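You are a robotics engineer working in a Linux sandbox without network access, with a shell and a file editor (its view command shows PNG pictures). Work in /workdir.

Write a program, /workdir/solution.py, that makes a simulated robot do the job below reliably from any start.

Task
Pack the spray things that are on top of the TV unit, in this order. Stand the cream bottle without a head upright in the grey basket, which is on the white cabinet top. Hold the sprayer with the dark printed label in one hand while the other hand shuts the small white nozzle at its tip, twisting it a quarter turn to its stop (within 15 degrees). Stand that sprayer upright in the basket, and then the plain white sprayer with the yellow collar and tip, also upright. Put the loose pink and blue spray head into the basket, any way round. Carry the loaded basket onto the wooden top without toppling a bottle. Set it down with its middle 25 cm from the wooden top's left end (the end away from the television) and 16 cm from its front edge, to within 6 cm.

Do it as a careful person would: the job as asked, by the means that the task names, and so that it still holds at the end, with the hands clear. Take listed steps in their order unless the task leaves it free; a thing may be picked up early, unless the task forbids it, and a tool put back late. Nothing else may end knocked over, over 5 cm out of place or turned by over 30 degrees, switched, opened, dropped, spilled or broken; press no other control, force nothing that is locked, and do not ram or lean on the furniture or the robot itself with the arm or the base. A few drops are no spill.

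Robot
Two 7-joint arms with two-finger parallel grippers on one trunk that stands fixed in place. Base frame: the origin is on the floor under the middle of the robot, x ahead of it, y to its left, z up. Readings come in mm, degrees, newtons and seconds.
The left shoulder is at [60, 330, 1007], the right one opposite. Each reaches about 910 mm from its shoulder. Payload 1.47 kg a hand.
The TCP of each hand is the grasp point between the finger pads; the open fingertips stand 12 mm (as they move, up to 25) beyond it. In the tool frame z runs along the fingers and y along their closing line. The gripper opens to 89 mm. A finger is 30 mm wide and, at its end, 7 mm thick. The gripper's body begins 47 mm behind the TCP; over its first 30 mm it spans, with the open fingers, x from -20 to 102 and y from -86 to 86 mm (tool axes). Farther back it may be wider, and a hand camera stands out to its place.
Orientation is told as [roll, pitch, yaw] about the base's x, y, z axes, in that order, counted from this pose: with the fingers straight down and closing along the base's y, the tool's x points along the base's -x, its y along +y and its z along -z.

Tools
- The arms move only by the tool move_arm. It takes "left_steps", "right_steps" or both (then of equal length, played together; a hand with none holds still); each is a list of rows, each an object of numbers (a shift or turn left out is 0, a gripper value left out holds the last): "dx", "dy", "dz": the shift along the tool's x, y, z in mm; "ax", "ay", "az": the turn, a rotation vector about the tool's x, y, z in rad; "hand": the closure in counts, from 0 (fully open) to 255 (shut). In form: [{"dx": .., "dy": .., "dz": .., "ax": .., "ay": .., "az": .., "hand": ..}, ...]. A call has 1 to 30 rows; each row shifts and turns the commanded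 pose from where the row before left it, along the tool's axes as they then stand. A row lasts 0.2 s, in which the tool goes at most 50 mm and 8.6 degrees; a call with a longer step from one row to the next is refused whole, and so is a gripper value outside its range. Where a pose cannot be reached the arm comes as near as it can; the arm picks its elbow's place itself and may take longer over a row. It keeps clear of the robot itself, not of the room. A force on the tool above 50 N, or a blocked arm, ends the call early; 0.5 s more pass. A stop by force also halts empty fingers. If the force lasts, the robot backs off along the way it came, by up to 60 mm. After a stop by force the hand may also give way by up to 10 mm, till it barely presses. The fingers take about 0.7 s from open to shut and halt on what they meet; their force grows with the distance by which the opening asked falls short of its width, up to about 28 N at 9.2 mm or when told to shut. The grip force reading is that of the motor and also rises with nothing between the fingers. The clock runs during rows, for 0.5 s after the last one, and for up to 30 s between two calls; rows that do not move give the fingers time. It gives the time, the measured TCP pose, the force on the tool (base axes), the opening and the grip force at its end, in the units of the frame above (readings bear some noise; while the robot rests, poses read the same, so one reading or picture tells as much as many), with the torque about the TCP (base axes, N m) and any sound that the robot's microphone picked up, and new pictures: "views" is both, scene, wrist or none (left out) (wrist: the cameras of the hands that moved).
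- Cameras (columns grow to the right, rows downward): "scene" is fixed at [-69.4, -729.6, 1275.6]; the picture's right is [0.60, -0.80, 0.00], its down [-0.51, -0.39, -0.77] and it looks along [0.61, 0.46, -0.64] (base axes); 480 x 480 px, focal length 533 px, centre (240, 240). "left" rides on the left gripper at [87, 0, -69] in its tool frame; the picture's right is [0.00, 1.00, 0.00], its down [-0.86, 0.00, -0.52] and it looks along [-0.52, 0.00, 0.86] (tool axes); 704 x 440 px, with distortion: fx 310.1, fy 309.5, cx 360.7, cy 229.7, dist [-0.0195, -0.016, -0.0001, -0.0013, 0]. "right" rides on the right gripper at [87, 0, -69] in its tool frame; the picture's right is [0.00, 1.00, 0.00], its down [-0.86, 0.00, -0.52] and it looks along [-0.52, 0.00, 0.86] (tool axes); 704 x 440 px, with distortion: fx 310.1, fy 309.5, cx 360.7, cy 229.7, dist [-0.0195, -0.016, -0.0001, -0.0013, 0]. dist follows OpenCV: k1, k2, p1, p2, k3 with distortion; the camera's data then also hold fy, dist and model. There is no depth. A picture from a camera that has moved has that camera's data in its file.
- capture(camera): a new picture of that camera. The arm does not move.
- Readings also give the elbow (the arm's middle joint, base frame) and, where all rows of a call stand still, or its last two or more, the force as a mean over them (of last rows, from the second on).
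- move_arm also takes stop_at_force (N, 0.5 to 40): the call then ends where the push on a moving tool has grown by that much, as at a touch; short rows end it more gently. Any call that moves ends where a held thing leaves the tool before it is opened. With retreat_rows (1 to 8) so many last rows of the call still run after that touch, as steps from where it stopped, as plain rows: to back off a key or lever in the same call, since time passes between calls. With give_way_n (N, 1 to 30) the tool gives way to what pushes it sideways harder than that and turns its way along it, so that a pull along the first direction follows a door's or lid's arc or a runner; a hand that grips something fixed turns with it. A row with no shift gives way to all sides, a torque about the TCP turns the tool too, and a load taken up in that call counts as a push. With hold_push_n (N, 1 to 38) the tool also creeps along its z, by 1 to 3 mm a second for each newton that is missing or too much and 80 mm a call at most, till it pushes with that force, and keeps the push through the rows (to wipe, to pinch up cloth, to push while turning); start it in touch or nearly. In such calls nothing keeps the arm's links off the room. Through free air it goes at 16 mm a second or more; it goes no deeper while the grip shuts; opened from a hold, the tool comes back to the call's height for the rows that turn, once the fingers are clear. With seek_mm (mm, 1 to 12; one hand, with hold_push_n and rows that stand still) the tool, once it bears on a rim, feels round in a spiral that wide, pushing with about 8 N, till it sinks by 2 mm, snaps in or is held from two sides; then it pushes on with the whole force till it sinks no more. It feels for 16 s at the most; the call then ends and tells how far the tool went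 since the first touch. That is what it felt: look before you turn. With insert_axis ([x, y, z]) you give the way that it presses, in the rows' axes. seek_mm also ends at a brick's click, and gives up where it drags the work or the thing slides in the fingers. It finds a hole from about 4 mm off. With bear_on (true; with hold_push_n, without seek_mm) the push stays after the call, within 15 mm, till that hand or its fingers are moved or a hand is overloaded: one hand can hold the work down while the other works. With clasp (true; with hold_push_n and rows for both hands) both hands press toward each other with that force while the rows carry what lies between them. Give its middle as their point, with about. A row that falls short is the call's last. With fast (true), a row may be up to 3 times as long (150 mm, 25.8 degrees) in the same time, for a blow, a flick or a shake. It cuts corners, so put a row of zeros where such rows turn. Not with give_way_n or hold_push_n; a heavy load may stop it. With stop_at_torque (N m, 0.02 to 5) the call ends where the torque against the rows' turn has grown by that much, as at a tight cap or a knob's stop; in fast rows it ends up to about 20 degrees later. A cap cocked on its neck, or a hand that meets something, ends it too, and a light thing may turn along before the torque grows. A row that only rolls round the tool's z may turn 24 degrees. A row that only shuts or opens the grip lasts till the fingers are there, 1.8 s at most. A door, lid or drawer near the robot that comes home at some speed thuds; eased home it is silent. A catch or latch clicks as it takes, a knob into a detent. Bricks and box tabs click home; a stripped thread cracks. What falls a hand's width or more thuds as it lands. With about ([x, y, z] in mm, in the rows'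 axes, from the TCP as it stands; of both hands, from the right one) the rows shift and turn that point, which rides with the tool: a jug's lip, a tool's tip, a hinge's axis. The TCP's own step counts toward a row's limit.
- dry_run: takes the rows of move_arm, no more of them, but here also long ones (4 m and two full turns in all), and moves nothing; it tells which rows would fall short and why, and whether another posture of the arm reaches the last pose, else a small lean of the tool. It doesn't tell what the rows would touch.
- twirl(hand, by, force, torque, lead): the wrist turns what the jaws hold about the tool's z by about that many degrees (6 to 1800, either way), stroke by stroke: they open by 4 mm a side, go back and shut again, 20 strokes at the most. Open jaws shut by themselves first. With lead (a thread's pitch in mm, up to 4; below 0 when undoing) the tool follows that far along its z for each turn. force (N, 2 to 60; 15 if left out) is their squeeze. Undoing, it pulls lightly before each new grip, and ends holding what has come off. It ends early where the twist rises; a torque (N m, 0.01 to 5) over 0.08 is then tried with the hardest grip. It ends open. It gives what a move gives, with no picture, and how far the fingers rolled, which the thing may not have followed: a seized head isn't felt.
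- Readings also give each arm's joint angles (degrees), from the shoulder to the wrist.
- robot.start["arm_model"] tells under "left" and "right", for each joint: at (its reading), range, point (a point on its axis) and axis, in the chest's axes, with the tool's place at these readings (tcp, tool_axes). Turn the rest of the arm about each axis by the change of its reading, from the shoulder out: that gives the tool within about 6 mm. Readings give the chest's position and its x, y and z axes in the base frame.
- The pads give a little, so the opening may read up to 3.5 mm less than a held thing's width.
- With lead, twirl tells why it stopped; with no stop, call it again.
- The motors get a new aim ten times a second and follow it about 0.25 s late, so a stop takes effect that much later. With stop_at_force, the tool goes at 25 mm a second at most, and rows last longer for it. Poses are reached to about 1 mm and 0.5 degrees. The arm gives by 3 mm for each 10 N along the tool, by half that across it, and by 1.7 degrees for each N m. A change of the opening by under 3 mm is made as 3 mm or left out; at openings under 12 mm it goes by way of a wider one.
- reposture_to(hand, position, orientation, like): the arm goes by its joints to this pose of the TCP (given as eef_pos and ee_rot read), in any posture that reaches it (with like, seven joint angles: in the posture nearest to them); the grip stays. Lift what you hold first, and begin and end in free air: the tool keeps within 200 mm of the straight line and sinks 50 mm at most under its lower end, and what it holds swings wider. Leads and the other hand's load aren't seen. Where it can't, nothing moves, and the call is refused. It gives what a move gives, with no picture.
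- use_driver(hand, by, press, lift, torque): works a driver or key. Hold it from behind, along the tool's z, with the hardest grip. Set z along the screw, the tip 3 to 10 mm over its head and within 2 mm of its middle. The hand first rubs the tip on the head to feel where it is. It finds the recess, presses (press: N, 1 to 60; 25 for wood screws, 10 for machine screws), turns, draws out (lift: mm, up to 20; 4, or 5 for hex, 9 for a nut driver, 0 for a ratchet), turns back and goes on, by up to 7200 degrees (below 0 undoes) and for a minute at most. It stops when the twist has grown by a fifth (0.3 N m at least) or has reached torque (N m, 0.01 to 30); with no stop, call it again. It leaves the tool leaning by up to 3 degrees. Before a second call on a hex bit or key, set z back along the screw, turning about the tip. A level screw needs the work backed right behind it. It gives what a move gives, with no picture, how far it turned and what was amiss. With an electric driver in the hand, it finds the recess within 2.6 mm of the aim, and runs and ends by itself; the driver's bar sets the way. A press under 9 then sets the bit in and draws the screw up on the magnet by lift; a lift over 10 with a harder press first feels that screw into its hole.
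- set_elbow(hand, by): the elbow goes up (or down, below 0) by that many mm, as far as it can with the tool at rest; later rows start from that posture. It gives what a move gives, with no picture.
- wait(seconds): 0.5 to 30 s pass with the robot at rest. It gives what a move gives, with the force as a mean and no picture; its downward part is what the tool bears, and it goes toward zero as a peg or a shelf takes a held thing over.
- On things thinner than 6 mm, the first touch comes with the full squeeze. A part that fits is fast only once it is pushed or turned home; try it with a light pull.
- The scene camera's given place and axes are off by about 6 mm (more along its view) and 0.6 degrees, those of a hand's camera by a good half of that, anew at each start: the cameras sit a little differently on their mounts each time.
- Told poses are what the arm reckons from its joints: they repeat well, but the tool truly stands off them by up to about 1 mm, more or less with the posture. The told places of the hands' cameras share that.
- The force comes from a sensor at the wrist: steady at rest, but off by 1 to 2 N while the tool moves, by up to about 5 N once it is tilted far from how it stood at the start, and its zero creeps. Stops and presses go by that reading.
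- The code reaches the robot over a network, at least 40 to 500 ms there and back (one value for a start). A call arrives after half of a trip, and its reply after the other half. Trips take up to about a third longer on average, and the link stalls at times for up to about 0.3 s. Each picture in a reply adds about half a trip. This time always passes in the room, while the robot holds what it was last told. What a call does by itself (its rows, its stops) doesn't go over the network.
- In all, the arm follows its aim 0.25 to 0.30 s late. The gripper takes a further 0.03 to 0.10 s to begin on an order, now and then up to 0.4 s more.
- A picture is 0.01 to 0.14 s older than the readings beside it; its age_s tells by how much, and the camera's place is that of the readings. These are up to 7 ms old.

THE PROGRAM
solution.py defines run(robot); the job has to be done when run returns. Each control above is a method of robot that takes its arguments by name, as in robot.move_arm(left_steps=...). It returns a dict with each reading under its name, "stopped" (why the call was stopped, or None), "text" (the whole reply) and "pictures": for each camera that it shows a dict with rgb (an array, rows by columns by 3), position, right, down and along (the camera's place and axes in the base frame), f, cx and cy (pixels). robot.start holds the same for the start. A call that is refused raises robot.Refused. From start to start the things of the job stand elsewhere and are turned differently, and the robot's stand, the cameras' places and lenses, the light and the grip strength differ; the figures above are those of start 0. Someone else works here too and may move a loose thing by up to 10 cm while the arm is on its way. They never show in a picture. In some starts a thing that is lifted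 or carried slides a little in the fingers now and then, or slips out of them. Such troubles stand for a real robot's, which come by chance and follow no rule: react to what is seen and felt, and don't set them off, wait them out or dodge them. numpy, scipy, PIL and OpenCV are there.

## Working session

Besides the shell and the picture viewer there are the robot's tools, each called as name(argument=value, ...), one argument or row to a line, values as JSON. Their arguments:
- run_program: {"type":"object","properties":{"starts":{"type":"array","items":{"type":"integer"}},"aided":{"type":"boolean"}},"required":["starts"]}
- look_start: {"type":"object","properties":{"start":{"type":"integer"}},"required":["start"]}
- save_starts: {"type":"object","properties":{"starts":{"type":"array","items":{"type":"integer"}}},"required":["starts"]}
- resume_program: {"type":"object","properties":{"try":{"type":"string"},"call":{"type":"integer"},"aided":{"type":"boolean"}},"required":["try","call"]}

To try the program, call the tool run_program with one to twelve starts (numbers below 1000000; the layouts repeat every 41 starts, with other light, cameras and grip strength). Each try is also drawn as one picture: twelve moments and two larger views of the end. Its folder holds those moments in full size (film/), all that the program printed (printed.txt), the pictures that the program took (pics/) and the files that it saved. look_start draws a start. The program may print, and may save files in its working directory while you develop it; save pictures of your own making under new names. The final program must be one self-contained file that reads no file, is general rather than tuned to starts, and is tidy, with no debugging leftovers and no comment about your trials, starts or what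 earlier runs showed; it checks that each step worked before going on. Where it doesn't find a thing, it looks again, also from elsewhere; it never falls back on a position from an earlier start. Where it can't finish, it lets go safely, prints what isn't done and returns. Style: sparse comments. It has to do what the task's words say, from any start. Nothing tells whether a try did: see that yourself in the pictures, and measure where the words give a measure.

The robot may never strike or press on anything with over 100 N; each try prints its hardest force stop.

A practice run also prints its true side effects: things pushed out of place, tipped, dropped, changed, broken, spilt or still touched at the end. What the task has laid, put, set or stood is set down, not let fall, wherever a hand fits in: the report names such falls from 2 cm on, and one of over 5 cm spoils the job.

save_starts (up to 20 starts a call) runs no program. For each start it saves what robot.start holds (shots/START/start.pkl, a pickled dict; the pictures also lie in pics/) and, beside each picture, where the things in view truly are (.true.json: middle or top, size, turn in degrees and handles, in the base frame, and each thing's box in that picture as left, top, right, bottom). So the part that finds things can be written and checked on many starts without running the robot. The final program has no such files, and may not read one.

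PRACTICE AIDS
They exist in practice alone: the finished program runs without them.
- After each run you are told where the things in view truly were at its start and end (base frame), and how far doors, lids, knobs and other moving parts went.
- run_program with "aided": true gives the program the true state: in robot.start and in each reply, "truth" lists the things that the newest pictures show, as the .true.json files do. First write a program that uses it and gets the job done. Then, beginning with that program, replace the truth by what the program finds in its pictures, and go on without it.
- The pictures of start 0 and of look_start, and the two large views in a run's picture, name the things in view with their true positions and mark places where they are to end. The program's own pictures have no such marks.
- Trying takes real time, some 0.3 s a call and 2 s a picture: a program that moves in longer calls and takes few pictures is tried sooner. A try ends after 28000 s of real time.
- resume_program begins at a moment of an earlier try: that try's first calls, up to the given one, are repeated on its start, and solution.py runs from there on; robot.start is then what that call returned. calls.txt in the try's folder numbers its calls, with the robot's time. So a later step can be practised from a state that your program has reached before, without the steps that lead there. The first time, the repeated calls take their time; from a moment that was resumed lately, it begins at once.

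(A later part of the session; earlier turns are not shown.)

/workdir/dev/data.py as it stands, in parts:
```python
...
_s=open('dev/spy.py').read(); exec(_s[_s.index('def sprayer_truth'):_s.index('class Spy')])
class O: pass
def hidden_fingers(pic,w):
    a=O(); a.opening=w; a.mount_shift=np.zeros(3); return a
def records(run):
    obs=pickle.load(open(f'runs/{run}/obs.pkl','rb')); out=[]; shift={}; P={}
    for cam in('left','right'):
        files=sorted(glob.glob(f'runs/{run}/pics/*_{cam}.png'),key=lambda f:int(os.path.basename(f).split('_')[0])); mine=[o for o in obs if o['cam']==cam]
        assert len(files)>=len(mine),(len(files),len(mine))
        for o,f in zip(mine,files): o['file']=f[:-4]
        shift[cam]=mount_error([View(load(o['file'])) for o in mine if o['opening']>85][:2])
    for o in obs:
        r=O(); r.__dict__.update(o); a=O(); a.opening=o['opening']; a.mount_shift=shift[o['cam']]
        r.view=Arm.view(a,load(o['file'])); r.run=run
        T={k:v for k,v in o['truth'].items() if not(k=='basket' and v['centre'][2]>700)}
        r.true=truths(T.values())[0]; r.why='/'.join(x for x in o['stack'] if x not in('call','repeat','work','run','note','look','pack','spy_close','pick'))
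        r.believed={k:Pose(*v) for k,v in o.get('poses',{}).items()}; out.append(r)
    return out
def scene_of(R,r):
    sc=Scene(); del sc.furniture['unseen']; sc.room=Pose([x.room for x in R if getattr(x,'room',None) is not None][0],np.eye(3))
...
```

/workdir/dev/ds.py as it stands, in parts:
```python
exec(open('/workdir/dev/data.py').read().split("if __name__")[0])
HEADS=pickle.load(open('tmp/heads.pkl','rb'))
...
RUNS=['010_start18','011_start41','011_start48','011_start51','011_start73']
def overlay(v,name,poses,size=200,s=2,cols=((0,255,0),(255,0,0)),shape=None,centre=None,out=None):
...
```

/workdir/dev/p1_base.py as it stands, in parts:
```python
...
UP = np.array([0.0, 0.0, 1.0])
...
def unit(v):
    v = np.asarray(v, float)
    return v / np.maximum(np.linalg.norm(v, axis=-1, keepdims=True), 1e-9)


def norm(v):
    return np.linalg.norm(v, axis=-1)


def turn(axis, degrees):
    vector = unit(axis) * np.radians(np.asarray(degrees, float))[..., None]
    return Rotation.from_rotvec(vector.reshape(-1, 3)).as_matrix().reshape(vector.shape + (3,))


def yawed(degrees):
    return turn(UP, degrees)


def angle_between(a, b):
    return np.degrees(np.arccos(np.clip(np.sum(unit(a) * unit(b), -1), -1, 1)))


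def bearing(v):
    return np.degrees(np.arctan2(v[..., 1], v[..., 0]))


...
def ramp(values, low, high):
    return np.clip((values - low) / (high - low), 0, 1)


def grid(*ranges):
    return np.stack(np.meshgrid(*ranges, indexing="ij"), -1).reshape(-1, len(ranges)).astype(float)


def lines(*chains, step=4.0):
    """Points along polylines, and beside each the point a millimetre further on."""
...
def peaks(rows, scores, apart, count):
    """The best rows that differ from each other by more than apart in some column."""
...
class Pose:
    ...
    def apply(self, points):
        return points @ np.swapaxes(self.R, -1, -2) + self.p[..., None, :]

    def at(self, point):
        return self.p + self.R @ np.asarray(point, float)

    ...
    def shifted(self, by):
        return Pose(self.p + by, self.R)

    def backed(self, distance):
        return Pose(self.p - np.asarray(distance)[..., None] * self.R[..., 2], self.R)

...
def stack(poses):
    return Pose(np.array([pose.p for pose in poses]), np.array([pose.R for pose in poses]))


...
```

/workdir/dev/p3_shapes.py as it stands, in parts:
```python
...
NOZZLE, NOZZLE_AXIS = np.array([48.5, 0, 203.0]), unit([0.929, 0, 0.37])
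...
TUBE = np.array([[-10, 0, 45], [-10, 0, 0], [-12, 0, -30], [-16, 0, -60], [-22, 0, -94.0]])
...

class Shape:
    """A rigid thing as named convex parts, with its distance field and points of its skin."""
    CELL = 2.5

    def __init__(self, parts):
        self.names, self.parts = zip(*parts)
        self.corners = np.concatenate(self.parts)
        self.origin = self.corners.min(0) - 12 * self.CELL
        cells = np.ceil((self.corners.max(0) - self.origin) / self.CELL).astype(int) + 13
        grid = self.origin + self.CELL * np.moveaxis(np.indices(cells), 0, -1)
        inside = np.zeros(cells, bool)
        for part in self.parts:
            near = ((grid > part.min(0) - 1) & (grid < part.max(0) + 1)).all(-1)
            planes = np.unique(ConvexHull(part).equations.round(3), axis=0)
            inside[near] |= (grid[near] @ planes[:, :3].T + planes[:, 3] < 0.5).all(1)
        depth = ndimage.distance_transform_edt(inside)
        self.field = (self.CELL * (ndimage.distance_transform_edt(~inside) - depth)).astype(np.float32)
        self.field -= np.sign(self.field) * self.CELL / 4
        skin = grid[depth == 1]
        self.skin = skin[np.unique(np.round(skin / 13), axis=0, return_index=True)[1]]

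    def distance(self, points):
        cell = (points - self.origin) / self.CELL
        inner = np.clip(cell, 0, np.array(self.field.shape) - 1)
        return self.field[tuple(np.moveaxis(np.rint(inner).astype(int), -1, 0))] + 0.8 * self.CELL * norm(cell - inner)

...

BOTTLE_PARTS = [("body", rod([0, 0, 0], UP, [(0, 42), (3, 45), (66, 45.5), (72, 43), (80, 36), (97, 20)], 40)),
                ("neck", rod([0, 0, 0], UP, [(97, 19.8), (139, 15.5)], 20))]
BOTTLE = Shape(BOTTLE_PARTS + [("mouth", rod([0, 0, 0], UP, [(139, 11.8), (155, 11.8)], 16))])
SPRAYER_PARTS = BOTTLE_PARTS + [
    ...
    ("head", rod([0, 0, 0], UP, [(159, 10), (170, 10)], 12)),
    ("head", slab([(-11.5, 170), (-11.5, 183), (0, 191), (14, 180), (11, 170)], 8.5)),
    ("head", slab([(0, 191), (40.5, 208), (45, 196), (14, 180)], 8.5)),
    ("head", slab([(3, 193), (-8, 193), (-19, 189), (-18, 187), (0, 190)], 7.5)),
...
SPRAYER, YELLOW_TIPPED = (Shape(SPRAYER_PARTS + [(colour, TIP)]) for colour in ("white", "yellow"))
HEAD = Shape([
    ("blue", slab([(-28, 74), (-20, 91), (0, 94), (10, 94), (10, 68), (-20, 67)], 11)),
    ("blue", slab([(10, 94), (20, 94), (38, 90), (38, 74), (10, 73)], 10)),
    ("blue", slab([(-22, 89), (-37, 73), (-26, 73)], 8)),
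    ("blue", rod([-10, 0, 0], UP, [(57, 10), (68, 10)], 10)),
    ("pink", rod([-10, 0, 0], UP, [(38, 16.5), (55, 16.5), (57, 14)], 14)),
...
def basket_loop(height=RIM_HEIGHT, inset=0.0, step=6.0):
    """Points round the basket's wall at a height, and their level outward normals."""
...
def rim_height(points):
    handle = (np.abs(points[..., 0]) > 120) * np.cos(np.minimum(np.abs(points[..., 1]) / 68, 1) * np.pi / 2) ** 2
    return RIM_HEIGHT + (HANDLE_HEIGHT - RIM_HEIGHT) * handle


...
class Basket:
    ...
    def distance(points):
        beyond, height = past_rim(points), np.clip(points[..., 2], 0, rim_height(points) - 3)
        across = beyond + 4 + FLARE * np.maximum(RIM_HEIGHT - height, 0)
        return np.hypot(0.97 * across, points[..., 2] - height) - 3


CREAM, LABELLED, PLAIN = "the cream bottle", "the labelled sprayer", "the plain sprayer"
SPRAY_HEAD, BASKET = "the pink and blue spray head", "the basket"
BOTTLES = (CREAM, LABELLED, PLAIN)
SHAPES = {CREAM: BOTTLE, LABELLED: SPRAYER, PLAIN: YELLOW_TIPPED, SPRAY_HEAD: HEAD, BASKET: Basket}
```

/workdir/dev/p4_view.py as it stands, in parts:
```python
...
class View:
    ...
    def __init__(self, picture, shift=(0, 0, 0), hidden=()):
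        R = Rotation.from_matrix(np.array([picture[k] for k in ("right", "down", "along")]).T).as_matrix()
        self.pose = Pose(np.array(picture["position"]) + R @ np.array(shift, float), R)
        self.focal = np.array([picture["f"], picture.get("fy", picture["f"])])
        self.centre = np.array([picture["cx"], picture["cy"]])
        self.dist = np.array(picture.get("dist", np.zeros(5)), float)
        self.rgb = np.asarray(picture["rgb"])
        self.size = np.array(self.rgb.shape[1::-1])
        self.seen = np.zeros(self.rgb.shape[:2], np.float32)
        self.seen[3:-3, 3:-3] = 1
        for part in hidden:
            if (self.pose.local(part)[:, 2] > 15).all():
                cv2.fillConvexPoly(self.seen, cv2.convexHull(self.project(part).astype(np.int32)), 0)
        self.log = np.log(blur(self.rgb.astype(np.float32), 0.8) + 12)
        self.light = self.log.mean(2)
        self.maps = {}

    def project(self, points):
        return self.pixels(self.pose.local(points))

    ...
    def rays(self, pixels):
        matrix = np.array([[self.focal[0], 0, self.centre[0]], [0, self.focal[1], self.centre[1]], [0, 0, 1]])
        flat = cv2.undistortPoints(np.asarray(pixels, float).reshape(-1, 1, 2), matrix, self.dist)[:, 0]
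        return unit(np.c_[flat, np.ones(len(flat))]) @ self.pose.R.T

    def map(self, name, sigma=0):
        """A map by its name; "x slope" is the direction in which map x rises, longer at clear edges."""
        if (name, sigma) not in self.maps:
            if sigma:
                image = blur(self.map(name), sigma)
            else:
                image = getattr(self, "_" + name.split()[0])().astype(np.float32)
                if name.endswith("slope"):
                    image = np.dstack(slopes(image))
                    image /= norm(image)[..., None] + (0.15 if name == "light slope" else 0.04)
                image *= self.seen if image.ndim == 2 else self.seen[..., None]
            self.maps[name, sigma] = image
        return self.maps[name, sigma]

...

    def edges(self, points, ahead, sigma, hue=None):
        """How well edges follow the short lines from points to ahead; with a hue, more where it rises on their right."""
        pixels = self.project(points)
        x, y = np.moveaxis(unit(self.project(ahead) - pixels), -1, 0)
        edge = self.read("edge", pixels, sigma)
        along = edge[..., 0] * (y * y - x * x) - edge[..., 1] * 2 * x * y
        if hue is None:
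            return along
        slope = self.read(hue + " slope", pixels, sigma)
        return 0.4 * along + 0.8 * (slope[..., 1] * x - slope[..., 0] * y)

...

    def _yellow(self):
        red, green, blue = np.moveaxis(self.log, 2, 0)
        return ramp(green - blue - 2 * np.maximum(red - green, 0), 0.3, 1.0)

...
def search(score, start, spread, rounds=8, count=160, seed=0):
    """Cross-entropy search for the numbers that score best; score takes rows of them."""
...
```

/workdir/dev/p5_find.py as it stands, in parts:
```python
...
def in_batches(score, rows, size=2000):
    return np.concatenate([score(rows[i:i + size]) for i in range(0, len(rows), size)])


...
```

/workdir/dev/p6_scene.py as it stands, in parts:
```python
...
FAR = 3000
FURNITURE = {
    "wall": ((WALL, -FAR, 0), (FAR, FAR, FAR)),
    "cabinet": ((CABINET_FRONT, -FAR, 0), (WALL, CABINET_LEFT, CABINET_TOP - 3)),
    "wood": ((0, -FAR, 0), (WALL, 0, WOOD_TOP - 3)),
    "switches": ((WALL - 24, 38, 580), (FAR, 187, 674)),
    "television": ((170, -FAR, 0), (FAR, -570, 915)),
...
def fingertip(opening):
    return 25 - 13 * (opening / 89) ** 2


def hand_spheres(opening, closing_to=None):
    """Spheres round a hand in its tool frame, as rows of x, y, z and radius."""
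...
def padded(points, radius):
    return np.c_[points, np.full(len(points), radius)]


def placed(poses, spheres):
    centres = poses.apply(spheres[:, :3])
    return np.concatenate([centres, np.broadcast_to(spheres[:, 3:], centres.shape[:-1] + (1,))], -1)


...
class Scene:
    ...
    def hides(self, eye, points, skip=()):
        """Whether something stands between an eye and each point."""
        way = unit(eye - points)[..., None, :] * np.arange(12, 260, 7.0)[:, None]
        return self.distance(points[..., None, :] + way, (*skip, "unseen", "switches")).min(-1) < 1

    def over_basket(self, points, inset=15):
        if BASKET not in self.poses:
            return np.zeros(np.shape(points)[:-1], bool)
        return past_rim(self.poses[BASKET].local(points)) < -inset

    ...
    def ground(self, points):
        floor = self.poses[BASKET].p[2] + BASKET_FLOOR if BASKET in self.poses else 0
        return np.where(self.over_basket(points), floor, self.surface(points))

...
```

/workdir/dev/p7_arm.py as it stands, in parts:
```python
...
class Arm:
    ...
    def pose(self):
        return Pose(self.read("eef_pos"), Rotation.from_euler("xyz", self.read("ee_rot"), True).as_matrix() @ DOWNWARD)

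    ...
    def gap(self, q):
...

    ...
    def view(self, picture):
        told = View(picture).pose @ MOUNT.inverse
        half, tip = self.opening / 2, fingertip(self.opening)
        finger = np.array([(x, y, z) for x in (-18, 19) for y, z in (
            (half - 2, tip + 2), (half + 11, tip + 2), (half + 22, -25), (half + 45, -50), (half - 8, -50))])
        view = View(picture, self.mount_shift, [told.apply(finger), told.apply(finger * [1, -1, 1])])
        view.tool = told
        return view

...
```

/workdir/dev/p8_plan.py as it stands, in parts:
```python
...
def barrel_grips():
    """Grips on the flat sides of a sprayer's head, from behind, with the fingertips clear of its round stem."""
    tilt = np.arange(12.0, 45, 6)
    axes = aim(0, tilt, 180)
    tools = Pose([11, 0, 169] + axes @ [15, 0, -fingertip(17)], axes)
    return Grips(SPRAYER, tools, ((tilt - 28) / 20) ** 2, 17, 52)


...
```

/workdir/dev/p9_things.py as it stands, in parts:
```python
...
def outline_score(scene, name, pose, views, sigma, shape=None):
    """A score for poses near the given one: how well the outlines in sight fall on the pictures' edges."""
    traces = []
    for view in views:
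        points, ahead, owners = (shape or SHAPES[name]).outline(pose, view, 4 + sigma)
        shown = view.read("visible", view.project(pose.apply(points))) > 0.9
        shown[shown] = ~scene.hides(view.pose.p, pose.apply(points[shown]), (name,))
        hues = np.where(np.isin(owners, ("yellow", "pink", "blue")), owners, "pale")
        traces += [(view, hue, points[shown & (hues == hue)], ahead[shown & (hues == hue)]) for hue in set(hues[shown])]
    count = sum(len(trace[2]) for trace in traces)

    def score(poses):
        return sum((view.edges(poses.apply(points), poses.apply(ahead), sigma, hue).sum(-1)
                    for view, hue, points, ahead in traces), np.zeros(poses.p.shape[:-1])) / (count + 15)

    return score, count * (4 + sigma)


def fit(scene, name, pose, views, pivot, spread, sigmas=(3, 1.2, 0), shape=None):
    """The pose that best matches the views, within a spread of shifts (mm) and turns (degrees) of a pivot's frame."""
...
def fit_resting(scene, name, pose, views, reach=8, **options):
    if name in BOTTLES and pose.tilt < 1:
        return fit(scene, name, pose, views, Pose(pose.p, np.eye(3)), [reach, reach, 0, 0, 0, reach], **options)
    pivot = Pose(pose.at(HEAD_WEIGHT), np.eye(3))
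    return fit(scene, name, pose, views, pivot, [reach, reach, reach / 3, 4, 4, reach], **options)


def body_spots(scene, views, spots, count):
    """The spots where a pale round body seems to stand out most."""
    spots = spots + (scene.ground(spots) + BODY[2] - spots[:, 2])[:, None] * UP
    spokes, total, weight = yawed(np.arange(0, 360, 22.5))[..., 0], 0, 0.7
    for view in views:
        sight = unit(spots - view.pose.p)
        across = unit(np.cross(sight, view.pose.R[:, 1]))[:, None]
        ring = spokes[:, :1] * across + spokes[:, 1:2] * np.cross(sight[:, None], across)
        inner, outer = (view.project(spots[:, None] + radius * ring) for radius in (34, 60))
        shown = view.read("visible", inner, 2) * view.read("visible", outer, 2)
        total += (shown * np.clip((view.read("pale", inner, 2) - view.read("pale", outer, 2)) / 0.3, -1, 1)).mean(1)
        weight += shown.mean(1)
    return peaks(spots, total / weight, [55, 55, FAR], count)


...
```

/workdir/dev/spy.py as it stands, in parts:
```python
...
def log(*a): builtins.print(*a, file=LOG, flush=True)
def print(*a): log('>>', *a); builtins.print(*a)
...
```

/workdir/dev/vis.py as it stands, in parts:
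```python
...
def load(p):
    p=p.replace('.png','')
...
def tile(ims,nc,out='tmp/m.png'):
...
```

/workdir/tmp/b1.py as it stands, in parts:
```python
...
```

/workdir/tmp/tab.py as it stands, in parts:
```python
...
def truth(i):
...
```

View /workdir/tmp/m.png

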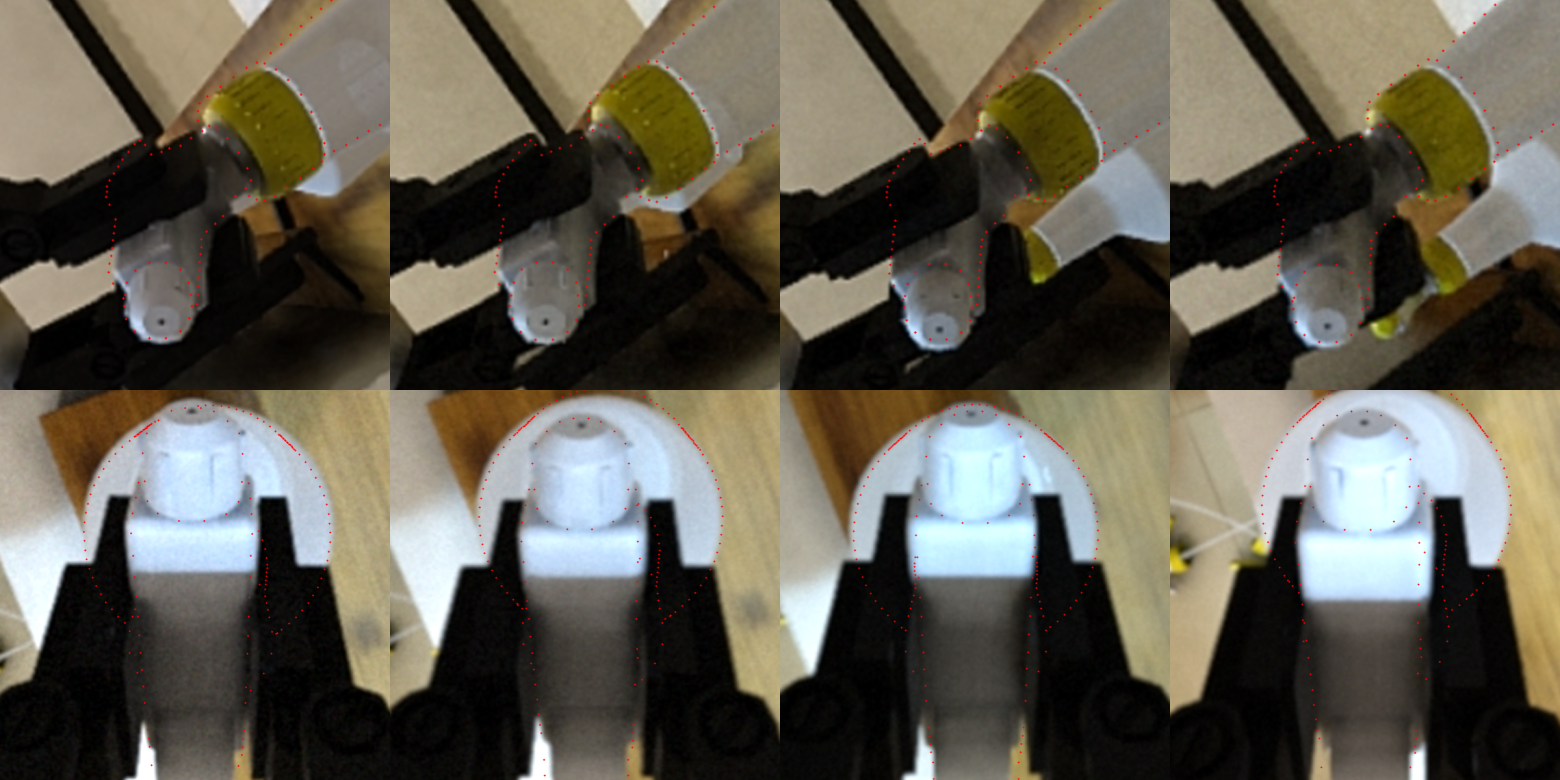

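```bash
cd /workdir && python3 - <<'E'
s=open('dev/p3_shapes.py').read()
s=s.replace('("body", rod','("bottle", rod').replace('("neck", rod','("bottle", rod').replace('("mouth", rod','("bottle", rod')
s=s.replace("(11, 170)], 8.5)","(11, 170)], 9.5)").replace("(14, 180)], 8.5)","(14, 180)], 9.5)")
open('dev/p3_shapes.py','w').write(s)
s=open('dev/p8_plan.py').read()
s=s.replace("fingertip(17)","fingertip(19)").replace("** 2, 17, 52)","** 2, 19, 52)")
open('dev/p8_plan.py','w').write(s)
s=open('dev/p4_view.py').read()
s=s.replace('''    def _yellow(self):''','''    def _red(self):
        return self.log[..., 0] - np.median(self.log[..., 0])

    def _yellow(self):''')
s=s.replace('''        self.maps = {}
''','''        self.maps, self.blockers = {}, np.zeros((0, 4))
''')
s=s.replace('''    def map(self''','''    def shows(self, points):
        """Whether points lie in the picture, and behind neither the fingers nor the other arm."""
        way, centres = unit(points - self.pose.p), self.blockers[:, :3] - self.pose.p
        depth = way @ centres.T
        blocked = (norm(centres) ** 2 - depth ** 2 < self.blockers[:, 3] ** 2) & (depth > 0) \\
            & (depth < norm(points - self.pose.p)[..., None])
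        return (self.read("visible", self.project(points)) > 0.9) & ~blocked.any(-1)

    def map(self''')
open('dev/p4_view.py','w').write(s)
s=open('dev/p7_arm.py').read()
s=s.replace('''        view.tool = told
''','''        tool, links = self.other.links(self.other.read("joint angles"))
        view.tool, view.blockers = told, np.r_[placed(self.other.pose, hand_spheres(self.other.opening)), links[0]]
''')
open('dev/p7_arm.py','w').write(s)
s=open('dev/p9_things.py').read()
s=s.replace('''        shown = view.read("visible", view.project(pose.apply(points))) > 0.9
''','''        shown = view.shows(pose.apply(points))
''').replace('''owners, "pale")''','''owners, plain)''').replace('''    traces = []
''','''    traces, plain = [], "red" if scene.over_basket(pose.p) else "pale"
''')
open('dev/p9_things.py','w').write(s)
s=open('dev/data.py').read()
s=s.replace("class O: pass","""class O: pass
class NoArm:
    opening=80; pose=Pose([0,0,-2000],np.eye(3))
    def read(s,k): return 0
    def links(s,q): return 0,np.zeros((1,0,4))
O.other=NoArm()""")
s=s.replace("    return out\ndef scene_of","""    for a,b in zip(out,out[1:]):
        if a.why.endswith('shut_nozzle') and b.why.endswith('shut_nozzle') and a.load: b.view.blockers=placed(a.view.tool,hand_spheres(a.opening))
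    return out
def scene_of""")
s=s.replace("r.__dict__.update(o); a=O()","r.other=r.load=None; r.__dict__.update(o); a=O()")
open('dev/data.py','w').write(s)
E
python3 tmp/b2.py 011_start51 010_start18 | grep -o "^.. [0-9]* \|cre L[0-9]* q[-0-9./]*" | tr '\n' ' '; echo; python3 tmp/b1.py 0 1 2 3
```

```text
51 2  cre L360 q0.38/0.66 51 4  cre L448 q0.56/0.85 51 6  cre L316 q0.17/0.63 51 12  cre L320 q0.78/0.80 51 14  cre L320 q0.73/0.77 51 25  cre L320 q0.77/0.78 51 29  51 38  51 66  cre L324 q0.56/0.57 51 71  cre L308 q0.57/0.63 51 73  51 79  51 84  cre L296 q0.57/0.71 51 96  51 101  cre L256 q0.21/0.48 51 105  cre L492 q0.47/0.60 51 107  cre L328 q0.30/0.37 51 120  cre L516 q0.35/0.51 51 122  cre L448 q0.30/0.60 18 2  cre L384 q0.49/0.71 18 4  cre L448 q0.31/0.63 18 6  cre L492 q0.51/0.67 18 9  cre L320 q0.60/0.69 18 12  cre L320 q0.72/0.78 18 14  cre L320 q0.64/0.75 18 20  18 25  cre L320 q0.75/0.81 18 29  18 37  cre L308 q0.10/0.43 18 38  18 66  cre L300 q0.36/0.66 18 71  cre L304 q0.29/0.62 18 73  18 79  18 84  18 87  cre L272 q0.30/0.59 18 89  cre L260 q0.29/0.47 18 101  cre L272 q0.26/0.59 18 102  cre L272 q0.25/0.59 18 115  cre L372 q0.28/0.48 18 120  cre L496 q0.39/0.49 18 123  cre L276 q0.24/0.58 18 125  cre L264 q0.32/0.43 18 137  cre L268 q0.27/0.51 18 139  cre L284 q0.36/0.64 
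0 0.9s  | x0.78 | lab d14 q0.63 e6.3 q0.71 e6.0/4 L[(-0.5), (0.5), (-0.5)] | cre d15 q0.52 e6.4 q0.52 e6.5/3 L[(0.5), (-0.5), (-1.5)] | x0.20 | x0.23 | x0.21
1 1.3s  | lab d2 q0.63 e4.3 q0.70 e3.7/0 L[(-0.5), (0.5), (-0.5)] | pla d2 q0.66 e6.4 q0.75 e4.3/0 L[(-0.5), (-0.5), (0.5)] | cre d14 q0.53 e4.7 q0.53 e4.9/7 L[(0.5), (-0.5), (-1.5)] | x0.20 | x0.31 | x0.16
2 1.5s  | lab d8 q0.51 e4.0 q0.56 e2.1/1 L[(-0.5), (0.5), (-0.5)] | pla d29 q0.56 e5.3 q0.61 e3.8/29 L[(-0.5), (0.5), (-0.5)] | cre d4 q0.51 e1.0 q0.51 e0.9/5 L[(0.5), (-0.5), (-1.5)] | x0.25 | x0.21 | x0.26
3 1.5s  | lab d3 q0.41 e7.8 q0.44 e6.0/7 L[(-0.5), (0.5), (-0.5)] | pla d6 q0.52 e6.0 q0.62 e2.8/1 L[(-0.5), (-0.5), (0.5)] | cre d4 q0.51 e5.4 q0.51 e5.3/11 L[(0.5), (-0.5), (-1.5)] | x0.18 | x0.29 | x0.22
```

```bash
cd /workdir && python3 - <<'E'
s=open('dev/p3_shapes.py').read()
old=s[s.index("        inside = np.zeros(cells, bool)"):s.index("    def distance(self, points):\n        cell")]
new='''        owner = np.full(cells, "", "U8")
        for name, part in parts:
            near = ((centres > part.min(0) - 1) & (centres < part.max(0) + 1)).all(-1)
            planes = np.unique(ConvexHull(part).equations.round(3), axis=0)
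            owner[near] = np.where((centres[near] @ planes[:, :3].T + planes[:, 3] < 0.5).all(1), name, owner[near])
        depth = ndimage.distance_transform_edt(owner != "")
        self.field = (self.CELL * (ndimage.distance_transform_edt(owner == "") - depth)).astype(np.float32)
        self.field -= np.sign(self.field) * self.CELL / 4
        self.skin = thinned(centres[depth == 1], 13)
        self.cores = {name: thinned(centres[(owner == name) & (depth > 1)], 11) for name in self.names}

'''
s=s.replace(old,new).replace("        grid = self.origin + self.CELL","        centres = self.origin + self.CELL")
s=s.replace('''class Shape:
    """A rigid thing as named convex parts, with its distance field and points of its skin."""''','''def thinned(points, cell):
    points = np.random.default_rng(0).permutation(points)
    return points[np.unique(np.round(points / cell), axis=0, return_index=True)[1]]


class Shape:
    """A rigid thing as named convex parts, with its distance field, points of its skin and points inside."""''')
s=s.replace("thinned(centres[depth == 1], 13)","centres[depth == 1]\n        self.skin = self.skin[np.unique(np.round(self.skin / 13), axis=0, return_index=True)[1]]") if 0 else s
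open('dev/p3_shapes.py','w').write(s)
E
cat >> dev/p9_things.py <<'E'


def pink_spot(scene, views, spots):
    """The spot that looks pinkest, if any looks pink."""
    spots = spots + (scene.ground(spots) + 30 - spots[:, 2])[:, None] * UP
    pinkness = sum(np.sqrt(view.read("pink", view.project(spots), 8)) for view in views)
    return spots[np.argmax(pinkness)] if pinkness.max() > 0.15 else None


def head_score(scene, views, spot):
    """A score for poses of the loose head near a spot: its colours must cover what shows of them, and no more."""
    clues = []
    for view in views:
        distance = norm(spot - view.pose.p)
        pixels = grid(np.arange(4, view.size[1], 8), np.arange(4, view.size[0], 8))[:, ::-1]
        points = view.pose.p + distance * view.rays(pixels)
        clear = view.shows(points) & (norm(points - spot) < 190)
        clear[clear] = ~scene.hides(view.pose.p, points[clear], (SPRAY_HEAD, *FURNITURE))
        view.maps["clear", 0] = cv2.resize(clear.reshape(view.size[::-1] // 8).astype(np.float32), view.size)
        for hue, other in (("pink", "blue"), ("blue", "pink")):
            found = np.argwhere(view.map(hue) > 0.8)[:, ::-1].astype(np.float32)
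            found = found[norm(found - view.project(spot)) < 75 * view.focal[0] / distance]
            amount = min(1, len(found) * (distance / view.focal[0]) ** 2 / 300)
            clues.append((view, hue, other, found[::len(found) // 24 + 1], amount, distance / view.focal[0]))
    tube, skin = lines(TUBE[1:], step=8), padded(HEAD.corners[::5], 0)

    def score(poses, sigma):
        total = 0
        for view, hue, other, found, amount, scale in clues:
            pixels = view.project(poses.apply(HEAD.cores[hue])).astype(np.float32)
            own = np.maximum(view.read(hue, pixels, sigma), 0.6 * view.read(other, pixels, sigma))
            total += (own - (1 - own) * view.read("clear", pixels) - 0.5 * own).mean(1) / 2
            if len(found):
                misses = np.sqrt(((pixels[:, None] - found[:, None]) ** 2).sum(-1).min(-1)) * scale
                total -= amount * ramp(misses, 4, 25).mean(1)
        for view in views:
            total += np.maximum(view.edges(poses.apply(tube[0]), poses.apply(tube[1]), 1.5 + sigma), 0).mean(1)
        return total / len(views) - ramp(np.abs(scene.gap(placed(poses, skin), (SPRAY_HEAD,))), 4, 40)

    return score


def find_head(scene, views, spot):
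    score, middle = head_score(scene, views, spot), np.array([5, 0, 66])

    def posed(rows, axes=np.eye(3)):
        axes = Rotation.from_rotvec(rows[..., 3:], True).as_matrix() @ axes
        return Pose(rows[..., :3] - axes @ middle, axes)

    rng = np.random.default_rng(0)
    rows = np.c_[spot + rng.normal(0, 10, (4000, 3)), Rotation.random(4000, rng).as_rotvec(True)]
    scores = in_batches(lambda part: score(posed(part), 4), rows, 500)
    fits = []
    for row in peaks(rows, scores, [FAR] * 3 + [35] * 3, 10):
        axes = posed(row).R
        row, value = search(lambda part: score(posed(part, axes), 2), [*row[:3], 0, 0, 0], [9] * 3 + [16] * 3, count=90)
        fits.append((value, posed(row, axes)))
    fits = [fit_resting(scene, SPRAY_HEAD, pose, views, 5) for _, pose in sorted(fits, key=lambda each: -each[0])[:4]]
    return max(fits, key=lambda each: each[1] + score(stack([each[0]]), 0)[0])
E
cat > tmp/h1.py <<'E'
exec(open('/workdir/dev/ds.py').read())
np.set_printoptions(precision=1)
print({k:len(v) for k,v in HEAD.cores.items()},len(HEAD.skin),len(SPRAYER.skin))
ims=[]
for run in sys.argv[1:]:
    R=records(run); V=[r for r in R if 'survey' in r.why][:4]; r=V[-1]; sc=scene_of(R,[x for x in R if getattr(x,'believed',0)][0]); sc.poses.pop(SPRAY_HEAD,0)
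    H=[x.truth['pink and blue spray head'] for x in R[:6] if 'pink and blue spray head' in x.truth][0]
    spots=sc.room.apply(grid(np.arange(-50,315,6),np.arange(-600,560,6),[0])); views=[v.view for v in V]
    t=time.time(); s=pink_spot(sc,views,spots); p,q=find_head(sc,[views[0]]+views[2:],s)
    print(run,'%.1fs'%(time.time()-t),'q%.2f'%q,'err',p.p-H['centre'],'tilt %.0f/%d'%(p.tilt,H['tilt']),'yaw %.0f/%d'%(bearing(p.R[:,0]),H['yaw']),'spot',s-p.at([5,0,66]),flush=True)
    for v in [views[0]]+views[2:]: ims.append(overlay(v,SPRAY_HEAD,[p],170,s=3,out=300,centre=[0,0,20]))
tile([ims[i*3+j] for j in range(3) for i in range(len(ims)//3)],len(ims)//3)
E
python3 tmp/h1.py 010_start18 011_start41 011_start48 011_start51 011_start73
```

```text
{'blue': 51, 'pink': 36, 'tube': 2} 86 317
010_start18 4.3s q0.70 err [-1.2 -2.   5.3] tilt 175/174 yaw -113/67 spot [ -6.4 -16.1  -3. ]
011_start41 4.4s q0.70 err [-0.6 -0.  -0.3] tilt 96/96 yaw 161/-19 spot [16.7 11.5 15.1]
011_start48 4.1s q0.54 err [-0.1 -1.3  0.1] tilt 111/112 yaw -132/43 spot [ -0.2 -19.4 -18.2]
011_start51 3.6s q0.75 err [-0.3 -0.1  1.9] tilt 85/85 yaw 96/-90 spot [  3.2  19.5 -13.6]
011_start73 3.9s q0.64 err [-0.9  0.4  1.3] tilt 86/85 yaw 85/-97 spot [  5.1  26.6 -12.4]
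```

View /workdir/tmp/m.png

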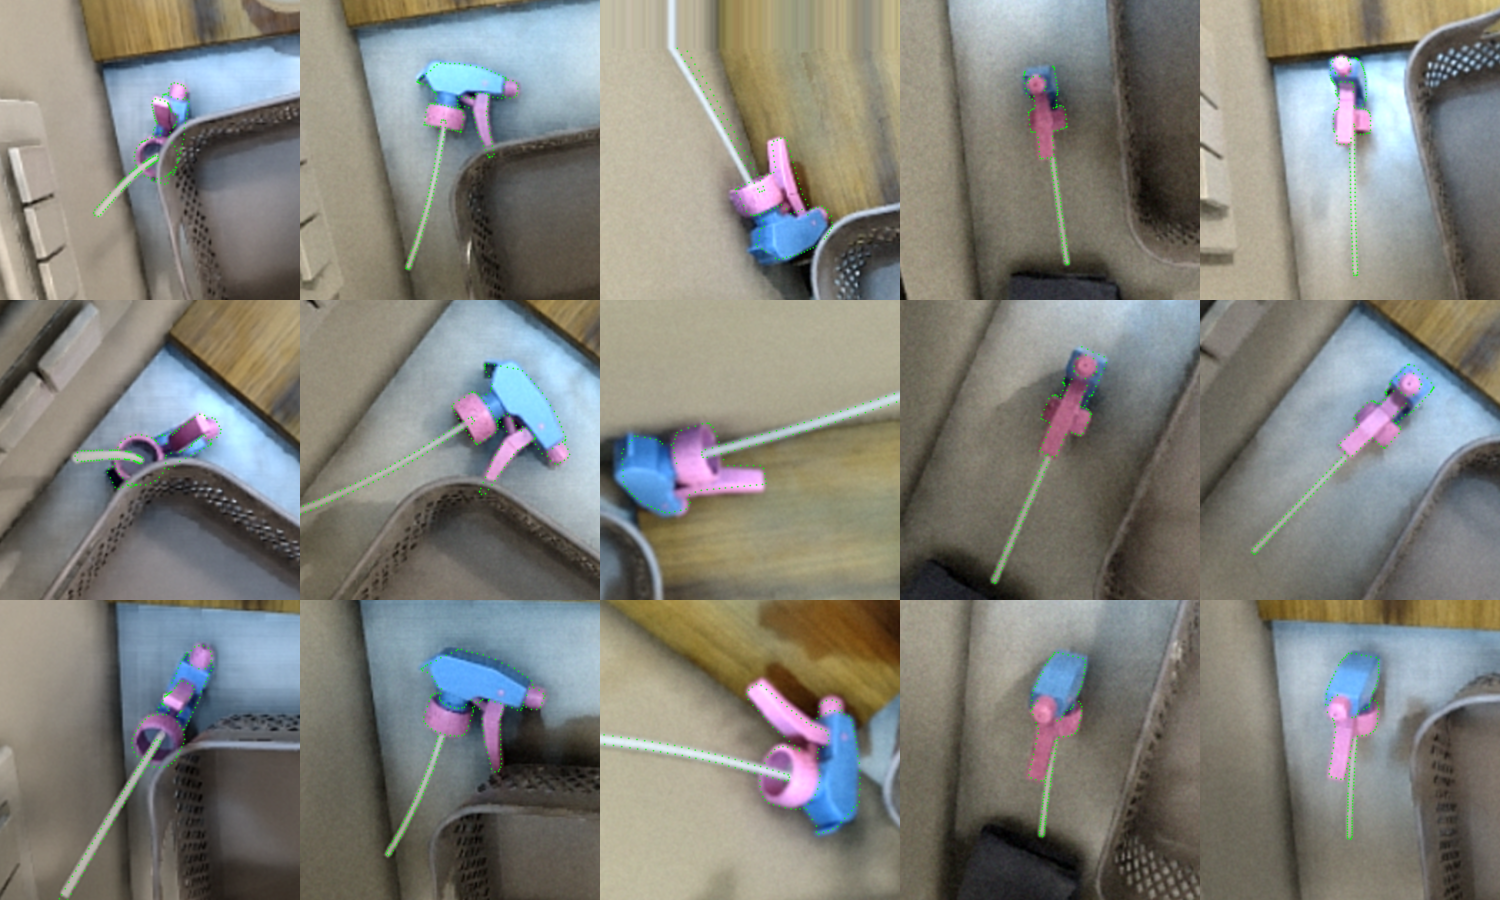

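```bash
cd /workdir && python3 - <<'E'
s=open('dev/p3_shapes.py').read()
s=s.replace('''        return np.hypot(0.97 * across, points[..., 2] - height) - 3
''','''        return np.hypot(0.97 * across, points[..., 2] - height) - 3

    @staticmethod
    def outline(_pose, _view, step):
        rim = basket_loop(step=step)[0]
        rim[:, 2] = rim_height(rim)
        return rim, rim + unit(np.roll(rim, -1, 0) - np.roll(rim, 1, 0)), np.full(len(rim), "rim")
''')
open('dev/p3_shapes.py','w').write(s)
s=open('dev/p4_view.py').read()
s=s.replace('sigma, hue=None):','sigma, hue="rim"):').replace('if hue is None:','if hue == "rim":')
open('dev/p4_view.py','w').write(s)
s=open('dev/p9_things.py').read()
s=s.replace('("yellow", "pink", "blue"))','("yellow", "pink", "blue", "rim"))')
s=s.replace('''    if name in BOTTLES and pose.tilt < 1:
''','''    if name == BASKET:
        return fit(scene, name, pose, views, Pose(pose.p, np.eye(3)), [reach, reach, 0, 0, 0, reach / 3], **options)
    if name in BOTTLES and pose.tilt < 1:
''')
s=s.replace('''

def body_spots(''','''

def fit_held(scene, load, tool, views):
    """Where a thing is between the fingers, which let it slide and swing in their plane but hardly out of it."""
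    spread = [6, 2, 6, 8, 18, 8] if load.name == SPRAY_HEAD else [5, 1.2, 5, 1.5, 6, 3]
    return fit(scene, load.name, tool @ load.hold, views, tool.backed(-10), spread, (5, 2, 0.7, 0))


def body_spots(''')
open('dev/p9_things.py','w').write(s)
E
cat > tmp/t1.py <<'E'
exec(open('/workdir/dev/ds.py').read())
np.set_printoptions(precision=2)
rng=np.random.default_rng(0); S={}
for run in RUNS:
    R=records(run); head=None
    for r in R:
        if not getattr(r,'believed',None) or (r.load and r.load[0]==BASKET): continue
        sc=scene_of(R,r)
        for n in sc.poses:
            if n not in r.true or (r.other and r.other[0]==n): continue
            T=r.true[n]
            if n in BOTTLES:
                if T.p[2]>450: continue
                T=Pose(T.p,yawed(bearing(T.R[:,0])))
            f,L=outline_score(sc,n,T,[r.view],0)
            if L<150: continue
            p,q=fit_resting(sc,n,T.shifted([3,-3,0]),[r.view])
            F=T.shifted(yawed(rng.uniform(0,360))[:,0]*rng.uniform(30,100)); L2=outline_score(sc,n,F,[r.view],0)[1]
            p2,q2=fit_resting(sc,n,F,[r.view])
            S.setdefault(n,[]).append((L,q,norm(p.p-T.p),p.gap(T)[1],L2,q2,norm(p2.p-T.p),run[9:]+':%d'%r.n+r.why[-8:]))
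for n,rows in S.items():
    a=np.array([r[:7] for r in rows]); print(n,len(a),'L',np.percentile(a[:,0],[5,50,95]),'q',np.percentile(a[:,1],[0,5,25,50]),'err',np.percentile(a[:,2],[50,90,100]),'ang',np.percentile(a[:,3],[50,90,100]))
    k=(a[:,4]>150)&(a[:,6]>15); print('   false',np.percentile(a[k,5],[50,90,97,100]))
    print('   low',' '.join('%s L%d q%.2f e%.0f;'%(r[7],r[0],r[1],r[2]) for r in sorted(rows,key=lambda r:r[1])[:6]))
    print('   hi false',' '.join('%s L%d q%.2f e%.0f;'%(r[7],r[4],r[5],r[6]) for r in sorted(rows,key=lambda r:-r[5]*(r[6]>15)*(r[4]>150))[:4]))
E
python3 tmp/t1.py
```

```text
the cream bottle 78 L [196.4 320.  496.6] q [0.14 0.41 0.52 0.6 ] err [ 3.77  6.8  19.81] ang [ 2.79 11.02 19.03]
   false [0.12 0.22 0.26 0.68]
   low 41:37t_nozzle L168 q0.14 e20; 41:82set_down L176 q0.20 e7; 48:162close_on L344 q0.35 e4; 51:107close_on L328 q0.37 e5; 41:9y/around L172 q0.41 e7; 41:6y/around L488 q0.42 e6;
   hi false 18:102find L452 q0.68 e118; 18:84find L232 q0.27 e60; 18:115set_down L380 q0.25 e95; 51:66set_down L204 q0.25 e48;
the labelled sprayer 72 L [208. 550. 832.] q [0.34 0.44 0.52 0.6 ] err [3.88 6.58 8.43] ang [ 1.09  6.77 14.74]
   false [0.11 0.23 0.46 0.6 ]
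   low 18:120find L820 q0.34 e2; 48:162close_on L352 q0.38 e5; 18:89close_on L404 q0.43 e6; 48:91close_on L344 q0.43 e0; 18:125close_on L404 q0.44 e6; 18:115set_down L572 q0.45 e1;
   hi false 41:104find L552 q0.60 e119; 41:87find L324 q0.52 e119; 73:12close_on L236 q0.42 e25; 18:79set_down L404 q0.26 e97;
the basket 98 L [295. 628. 864.] q [0.49 0.51 0.59 0.63] err [3.9  6.04 8.14] ang [0.43 0.9  2.15]
   false [0.27 0.44 0.47 0.56]
   low 51:96set_down L520 q0.49 e3; 18:106close_on L168 q0.49 e4; 51:66set_down L752 q0.49 e5; 51:14close_on L244 q0.50 e4; 51:12close_on L176 q0.51 e5; 18:108close_on L176 q0.51 e5;
   hi false 18:125close_on L288 q0.56 e21; 41:92close_on L412 q0.51 e26; 18:137ver/find L548 q0.47 e51; 51:14close_on L456 q0.46 e92;
the pink and blue spray head 77 L [184. 660. 800.] q [0.4  0.52 0.57 0.65] err [2.5  4.46 8.38] ang [1.15 3.61 6.18]
   false [0.13 0.26 0.41 0.54]
   low 18:137ver/find L156 q0.40 e4; 48:145close_on L664 q0.43 e5; 18:123close_on L184 q0.44 e8; 73:20set_down L508 q0.51 e3; 48:141find L620 q0.53 e2; 51:79set_down L288 q0.53 e4;
   hi false 48:91close_on L312 q0.54 e16; 51:79set_down L176 q0.51 e27; 51:107close_on L360 q0.40 e33; 41:130close_on L348 q0.35 e52;
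the plain sprayer 53 L [262.4 464.  725.6] q [0.19 0.31 0.58 0.66] err [ 3.71  6.43 14.15] ang [ 2.73  5.58 19.93]
   false [0.12 0.22 0.29 0.36]
   low 18:115set_down L652 q0.19 e3; 18:38t_nozzle L724 q0.28 e6; 18:120find L652 q0.29 e1; 41:38t_nozzle L728 q0.32 e9; 41:122find L620 q0.44 e3; 51:107close_on L272 q0.49 e4;
   hi false 41:92close_on L176 q0.36 e45; 41:124d/around L200 q0.29 e26; 41:38t_nozzle L400 q0.25 e44; 51:120ver/find L208 q0.22 e40;
```

```bash
cd /workdir && cat > tmp/t2.py <<'E'
exec(open('/workdir/dev/ds.py').read())
np.set_printoptions(precision=1)
rng=np.random.default_rng(0); ims=[]
for run in RUNS:
    R=records(run)
    for k,r in enumerate(R):
        if not r.load or r.load[0]==BASKET or (run==RUNS[4] and r.n>30): continue
        n=r.load[0]; sc=scene_of(R,r); V=[r.view]+([R[k+1].view] if r.why.endswith('nozzle') else []); tool=r.view.tool
        T=r.true.get(n); hold=Pose(*r.load[1:]); out=''
        if T is None: continue
        key=NOZZLE if len(V)>1 else np.array([0,0,77.5]) if n in BOTTLES else np.zeros(3)
        for trial in range(3):
            d=Pose(rng.normal(0,[5,0,5]),turn([0,1,0],rng.normal(0,7))) if trial else Pose(np.zeros(3),np.eye(3))
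            l=O(); l.name=n; l.hold=d@hold
            p,q=fit_held(sc,l,tool,V)
            out+=' | q%.2f %s %.1f'%(q,(p.at(key)-T.at(key))@(T.R if n in(LABELLED,PLAIN) else np.eye(3)),angle_between(p.R[:,2],T.R[:,2]))
            if trial==0 and run in RUNS[:4:3]+RUNS[4:]: ims.append(overlay(r.view,n,[p],330,s=2,out=310))
        print(run[9:],r.n,n[4:8],len(V),out,flush=True)
tile(ims[:15],5)
E
python3 tmp/t2.py
```

```text
18 20 crea 1  | q0.65 [ 1.4 -0.3  2.5] 0.2 | q0.59 [ 2.7 -1.4  2.2] 5.1 | q0.66 [ 1.6 -0.4 -2. ] 1.6
18 37 labe 2  | q0.48 [ 1.  -0.5 -0.6] 1.7 | q0.48 [ 1.1 -0.5 -0.5] 1.7 | q0.47 [-2.3 -2.  -0.2] 1.1
18 66 labe 1  | q0.52 [2.7 0.3 4.6] 0.2 | q0.52 [2.7 0.3 4.7] 0.3 | q0.52 [2.7 0.3 5.4] 0.2
18 79 plai 1  | q0.70 [ 1.8 -0.9 -0.5] 0.7 | q0.70 [ 1.7 -0.7 -0.2] 0.6 | q0.71 [ 1.7 -1.  -0.2] 0.7
18 115 pink 1  | q0.53 [-1.9 -1.4 -3.4] 2.0 | q0.52 [-1.8 -1.7 -3.4] 1.8 | q0.52 [-1.9 -1.4 -3.4] 2.0
41 20 crea 1  | q0.65 [ 1.4  0.6 -1.2] 1.3 | q0.64 [ 1.4  0.5 -4.2] 2.7 | q0.63 [ 1.3  0.4 -2. ] 1.7
41 37 labe 2  | q0.49 [ 3.   1.2 -0.1] 1.8 | q0.49 [3.4 1.2 0.3] 1.8 | q0.50 [3.  1.  0.1] 1.8
41 68 labe 1  | q0.45 [-0.7  1.3  1.2] 1.8 | q0.44 [-0.3  1.1 11.5] 1.8 | q0.43 [-0.8  1.4  0.6] 1.8
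41 82 plai 1  | q0.60 [-1.4 -0.4  3.3] 1.2 | q0.52 [ 2.3  0.1 -6.9] 6.4 | q0.59 [-1.6 -0.1  2.2] 1.1
48 21 crea 1  | q0.64 [2.7 0.3 2.2] 0.7 | q0.58 [ 4.7 -0.8 15.1] 11.2 | q0.64 [ 2.7  0.3 -1.5] 2.2
48 38 labe 2  | q0.48 [ 1.5 -0.8  0.7] 0.5 | q0.47 [ 1.2 -0.7  1.3] 2.0 | q0.48 [ 1.4 -0.8  0.7] 0.5
48 67 labe 1  | q0.54 [0.9 1.  4.3] 0.5 | q0.53 [0.9 1.1 4.3] 0.4 | q0.54 [1.1 1.  3.7] 0.3
48 81 plai 1  | q0.61 [-1.7  1.8 -2. ] 1.3 | q0.61 [-1.7  1.5 -2.2] 1.6 | q0.61 [-1.7  1.6 -2. ] 1.6
48 118 pink 1  | q0.55 [1.1 3.1 0.1] 1.2 | q0.54 [ 1.   3.  -0.8] 2.0 | q0.54 [1.1 2.9 0.1] 1.7
48 151 pink 1  | q0.62 [ 2.4  3.5 -0.8] 1.7 | q0.62 [ 2.4  3.7 -0.3] 1.7 | q0.61 [ 3.5  4.4 -2.5] 3.7
51 20 crea 1  | q0.67 [ 1.1 -0.8  0.6] 0.7 | q0.60 [ 3.2 -1.  15.5] 11.4 | q0.67 [ 1.1 -0.7  2.6] 0.4
51 37 labe 2  | q0.46 [3.6 0.4 2.8] 2.4 | q0.46 [3.7 0.4 2.8] 2.4 | q0.46 [3.7 0.4 2.8] 2.4
51 66 labe 1  | q0.41 [0.3 1.9 4.2] 1.7 | q0.40 [ 0.9  0.2 13.7] 1.8 | q0.41 [0.4 1.6 4.8] 1.7
51 79 plai 1  | q0.65 [-1.   2.2 -0.2] 1.2 | q0.65 [-0.9  2.1  0.7] 1.3 | q0.62 [-0.9  2.1 -0.3] 1.3
51 96 pink 1  | q0.62 [-1.5 -0.1  1.4] 0.6 | q0.61 [-1.6 -0.1  1.3] 0.8 | q0.61 [-1.5 -0.1  1.4] 0.7
73 20 crea 1  | q0.57 [0.3 0.3 3.6] 2.8 | q0.51 [0.2 1.6 4.6] 2.8 | q0.49 [0.4 2.  3.9] 4.2
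73 25 crea 1  | q0.56 [-0.1  1.   1.9] 2.2 | q0.56 [-0.   1.   2.3] 2.3 | q0.56 [-0.   1.   2.3] 2.3
73 30 crea 1  | q0.57 [0.5 0.7 1.7] 1.8 | q0.56 [-0.7 -0.9  7.4] 3.5 | q0.57 [0.5 0.8 1.6] 1.7
```

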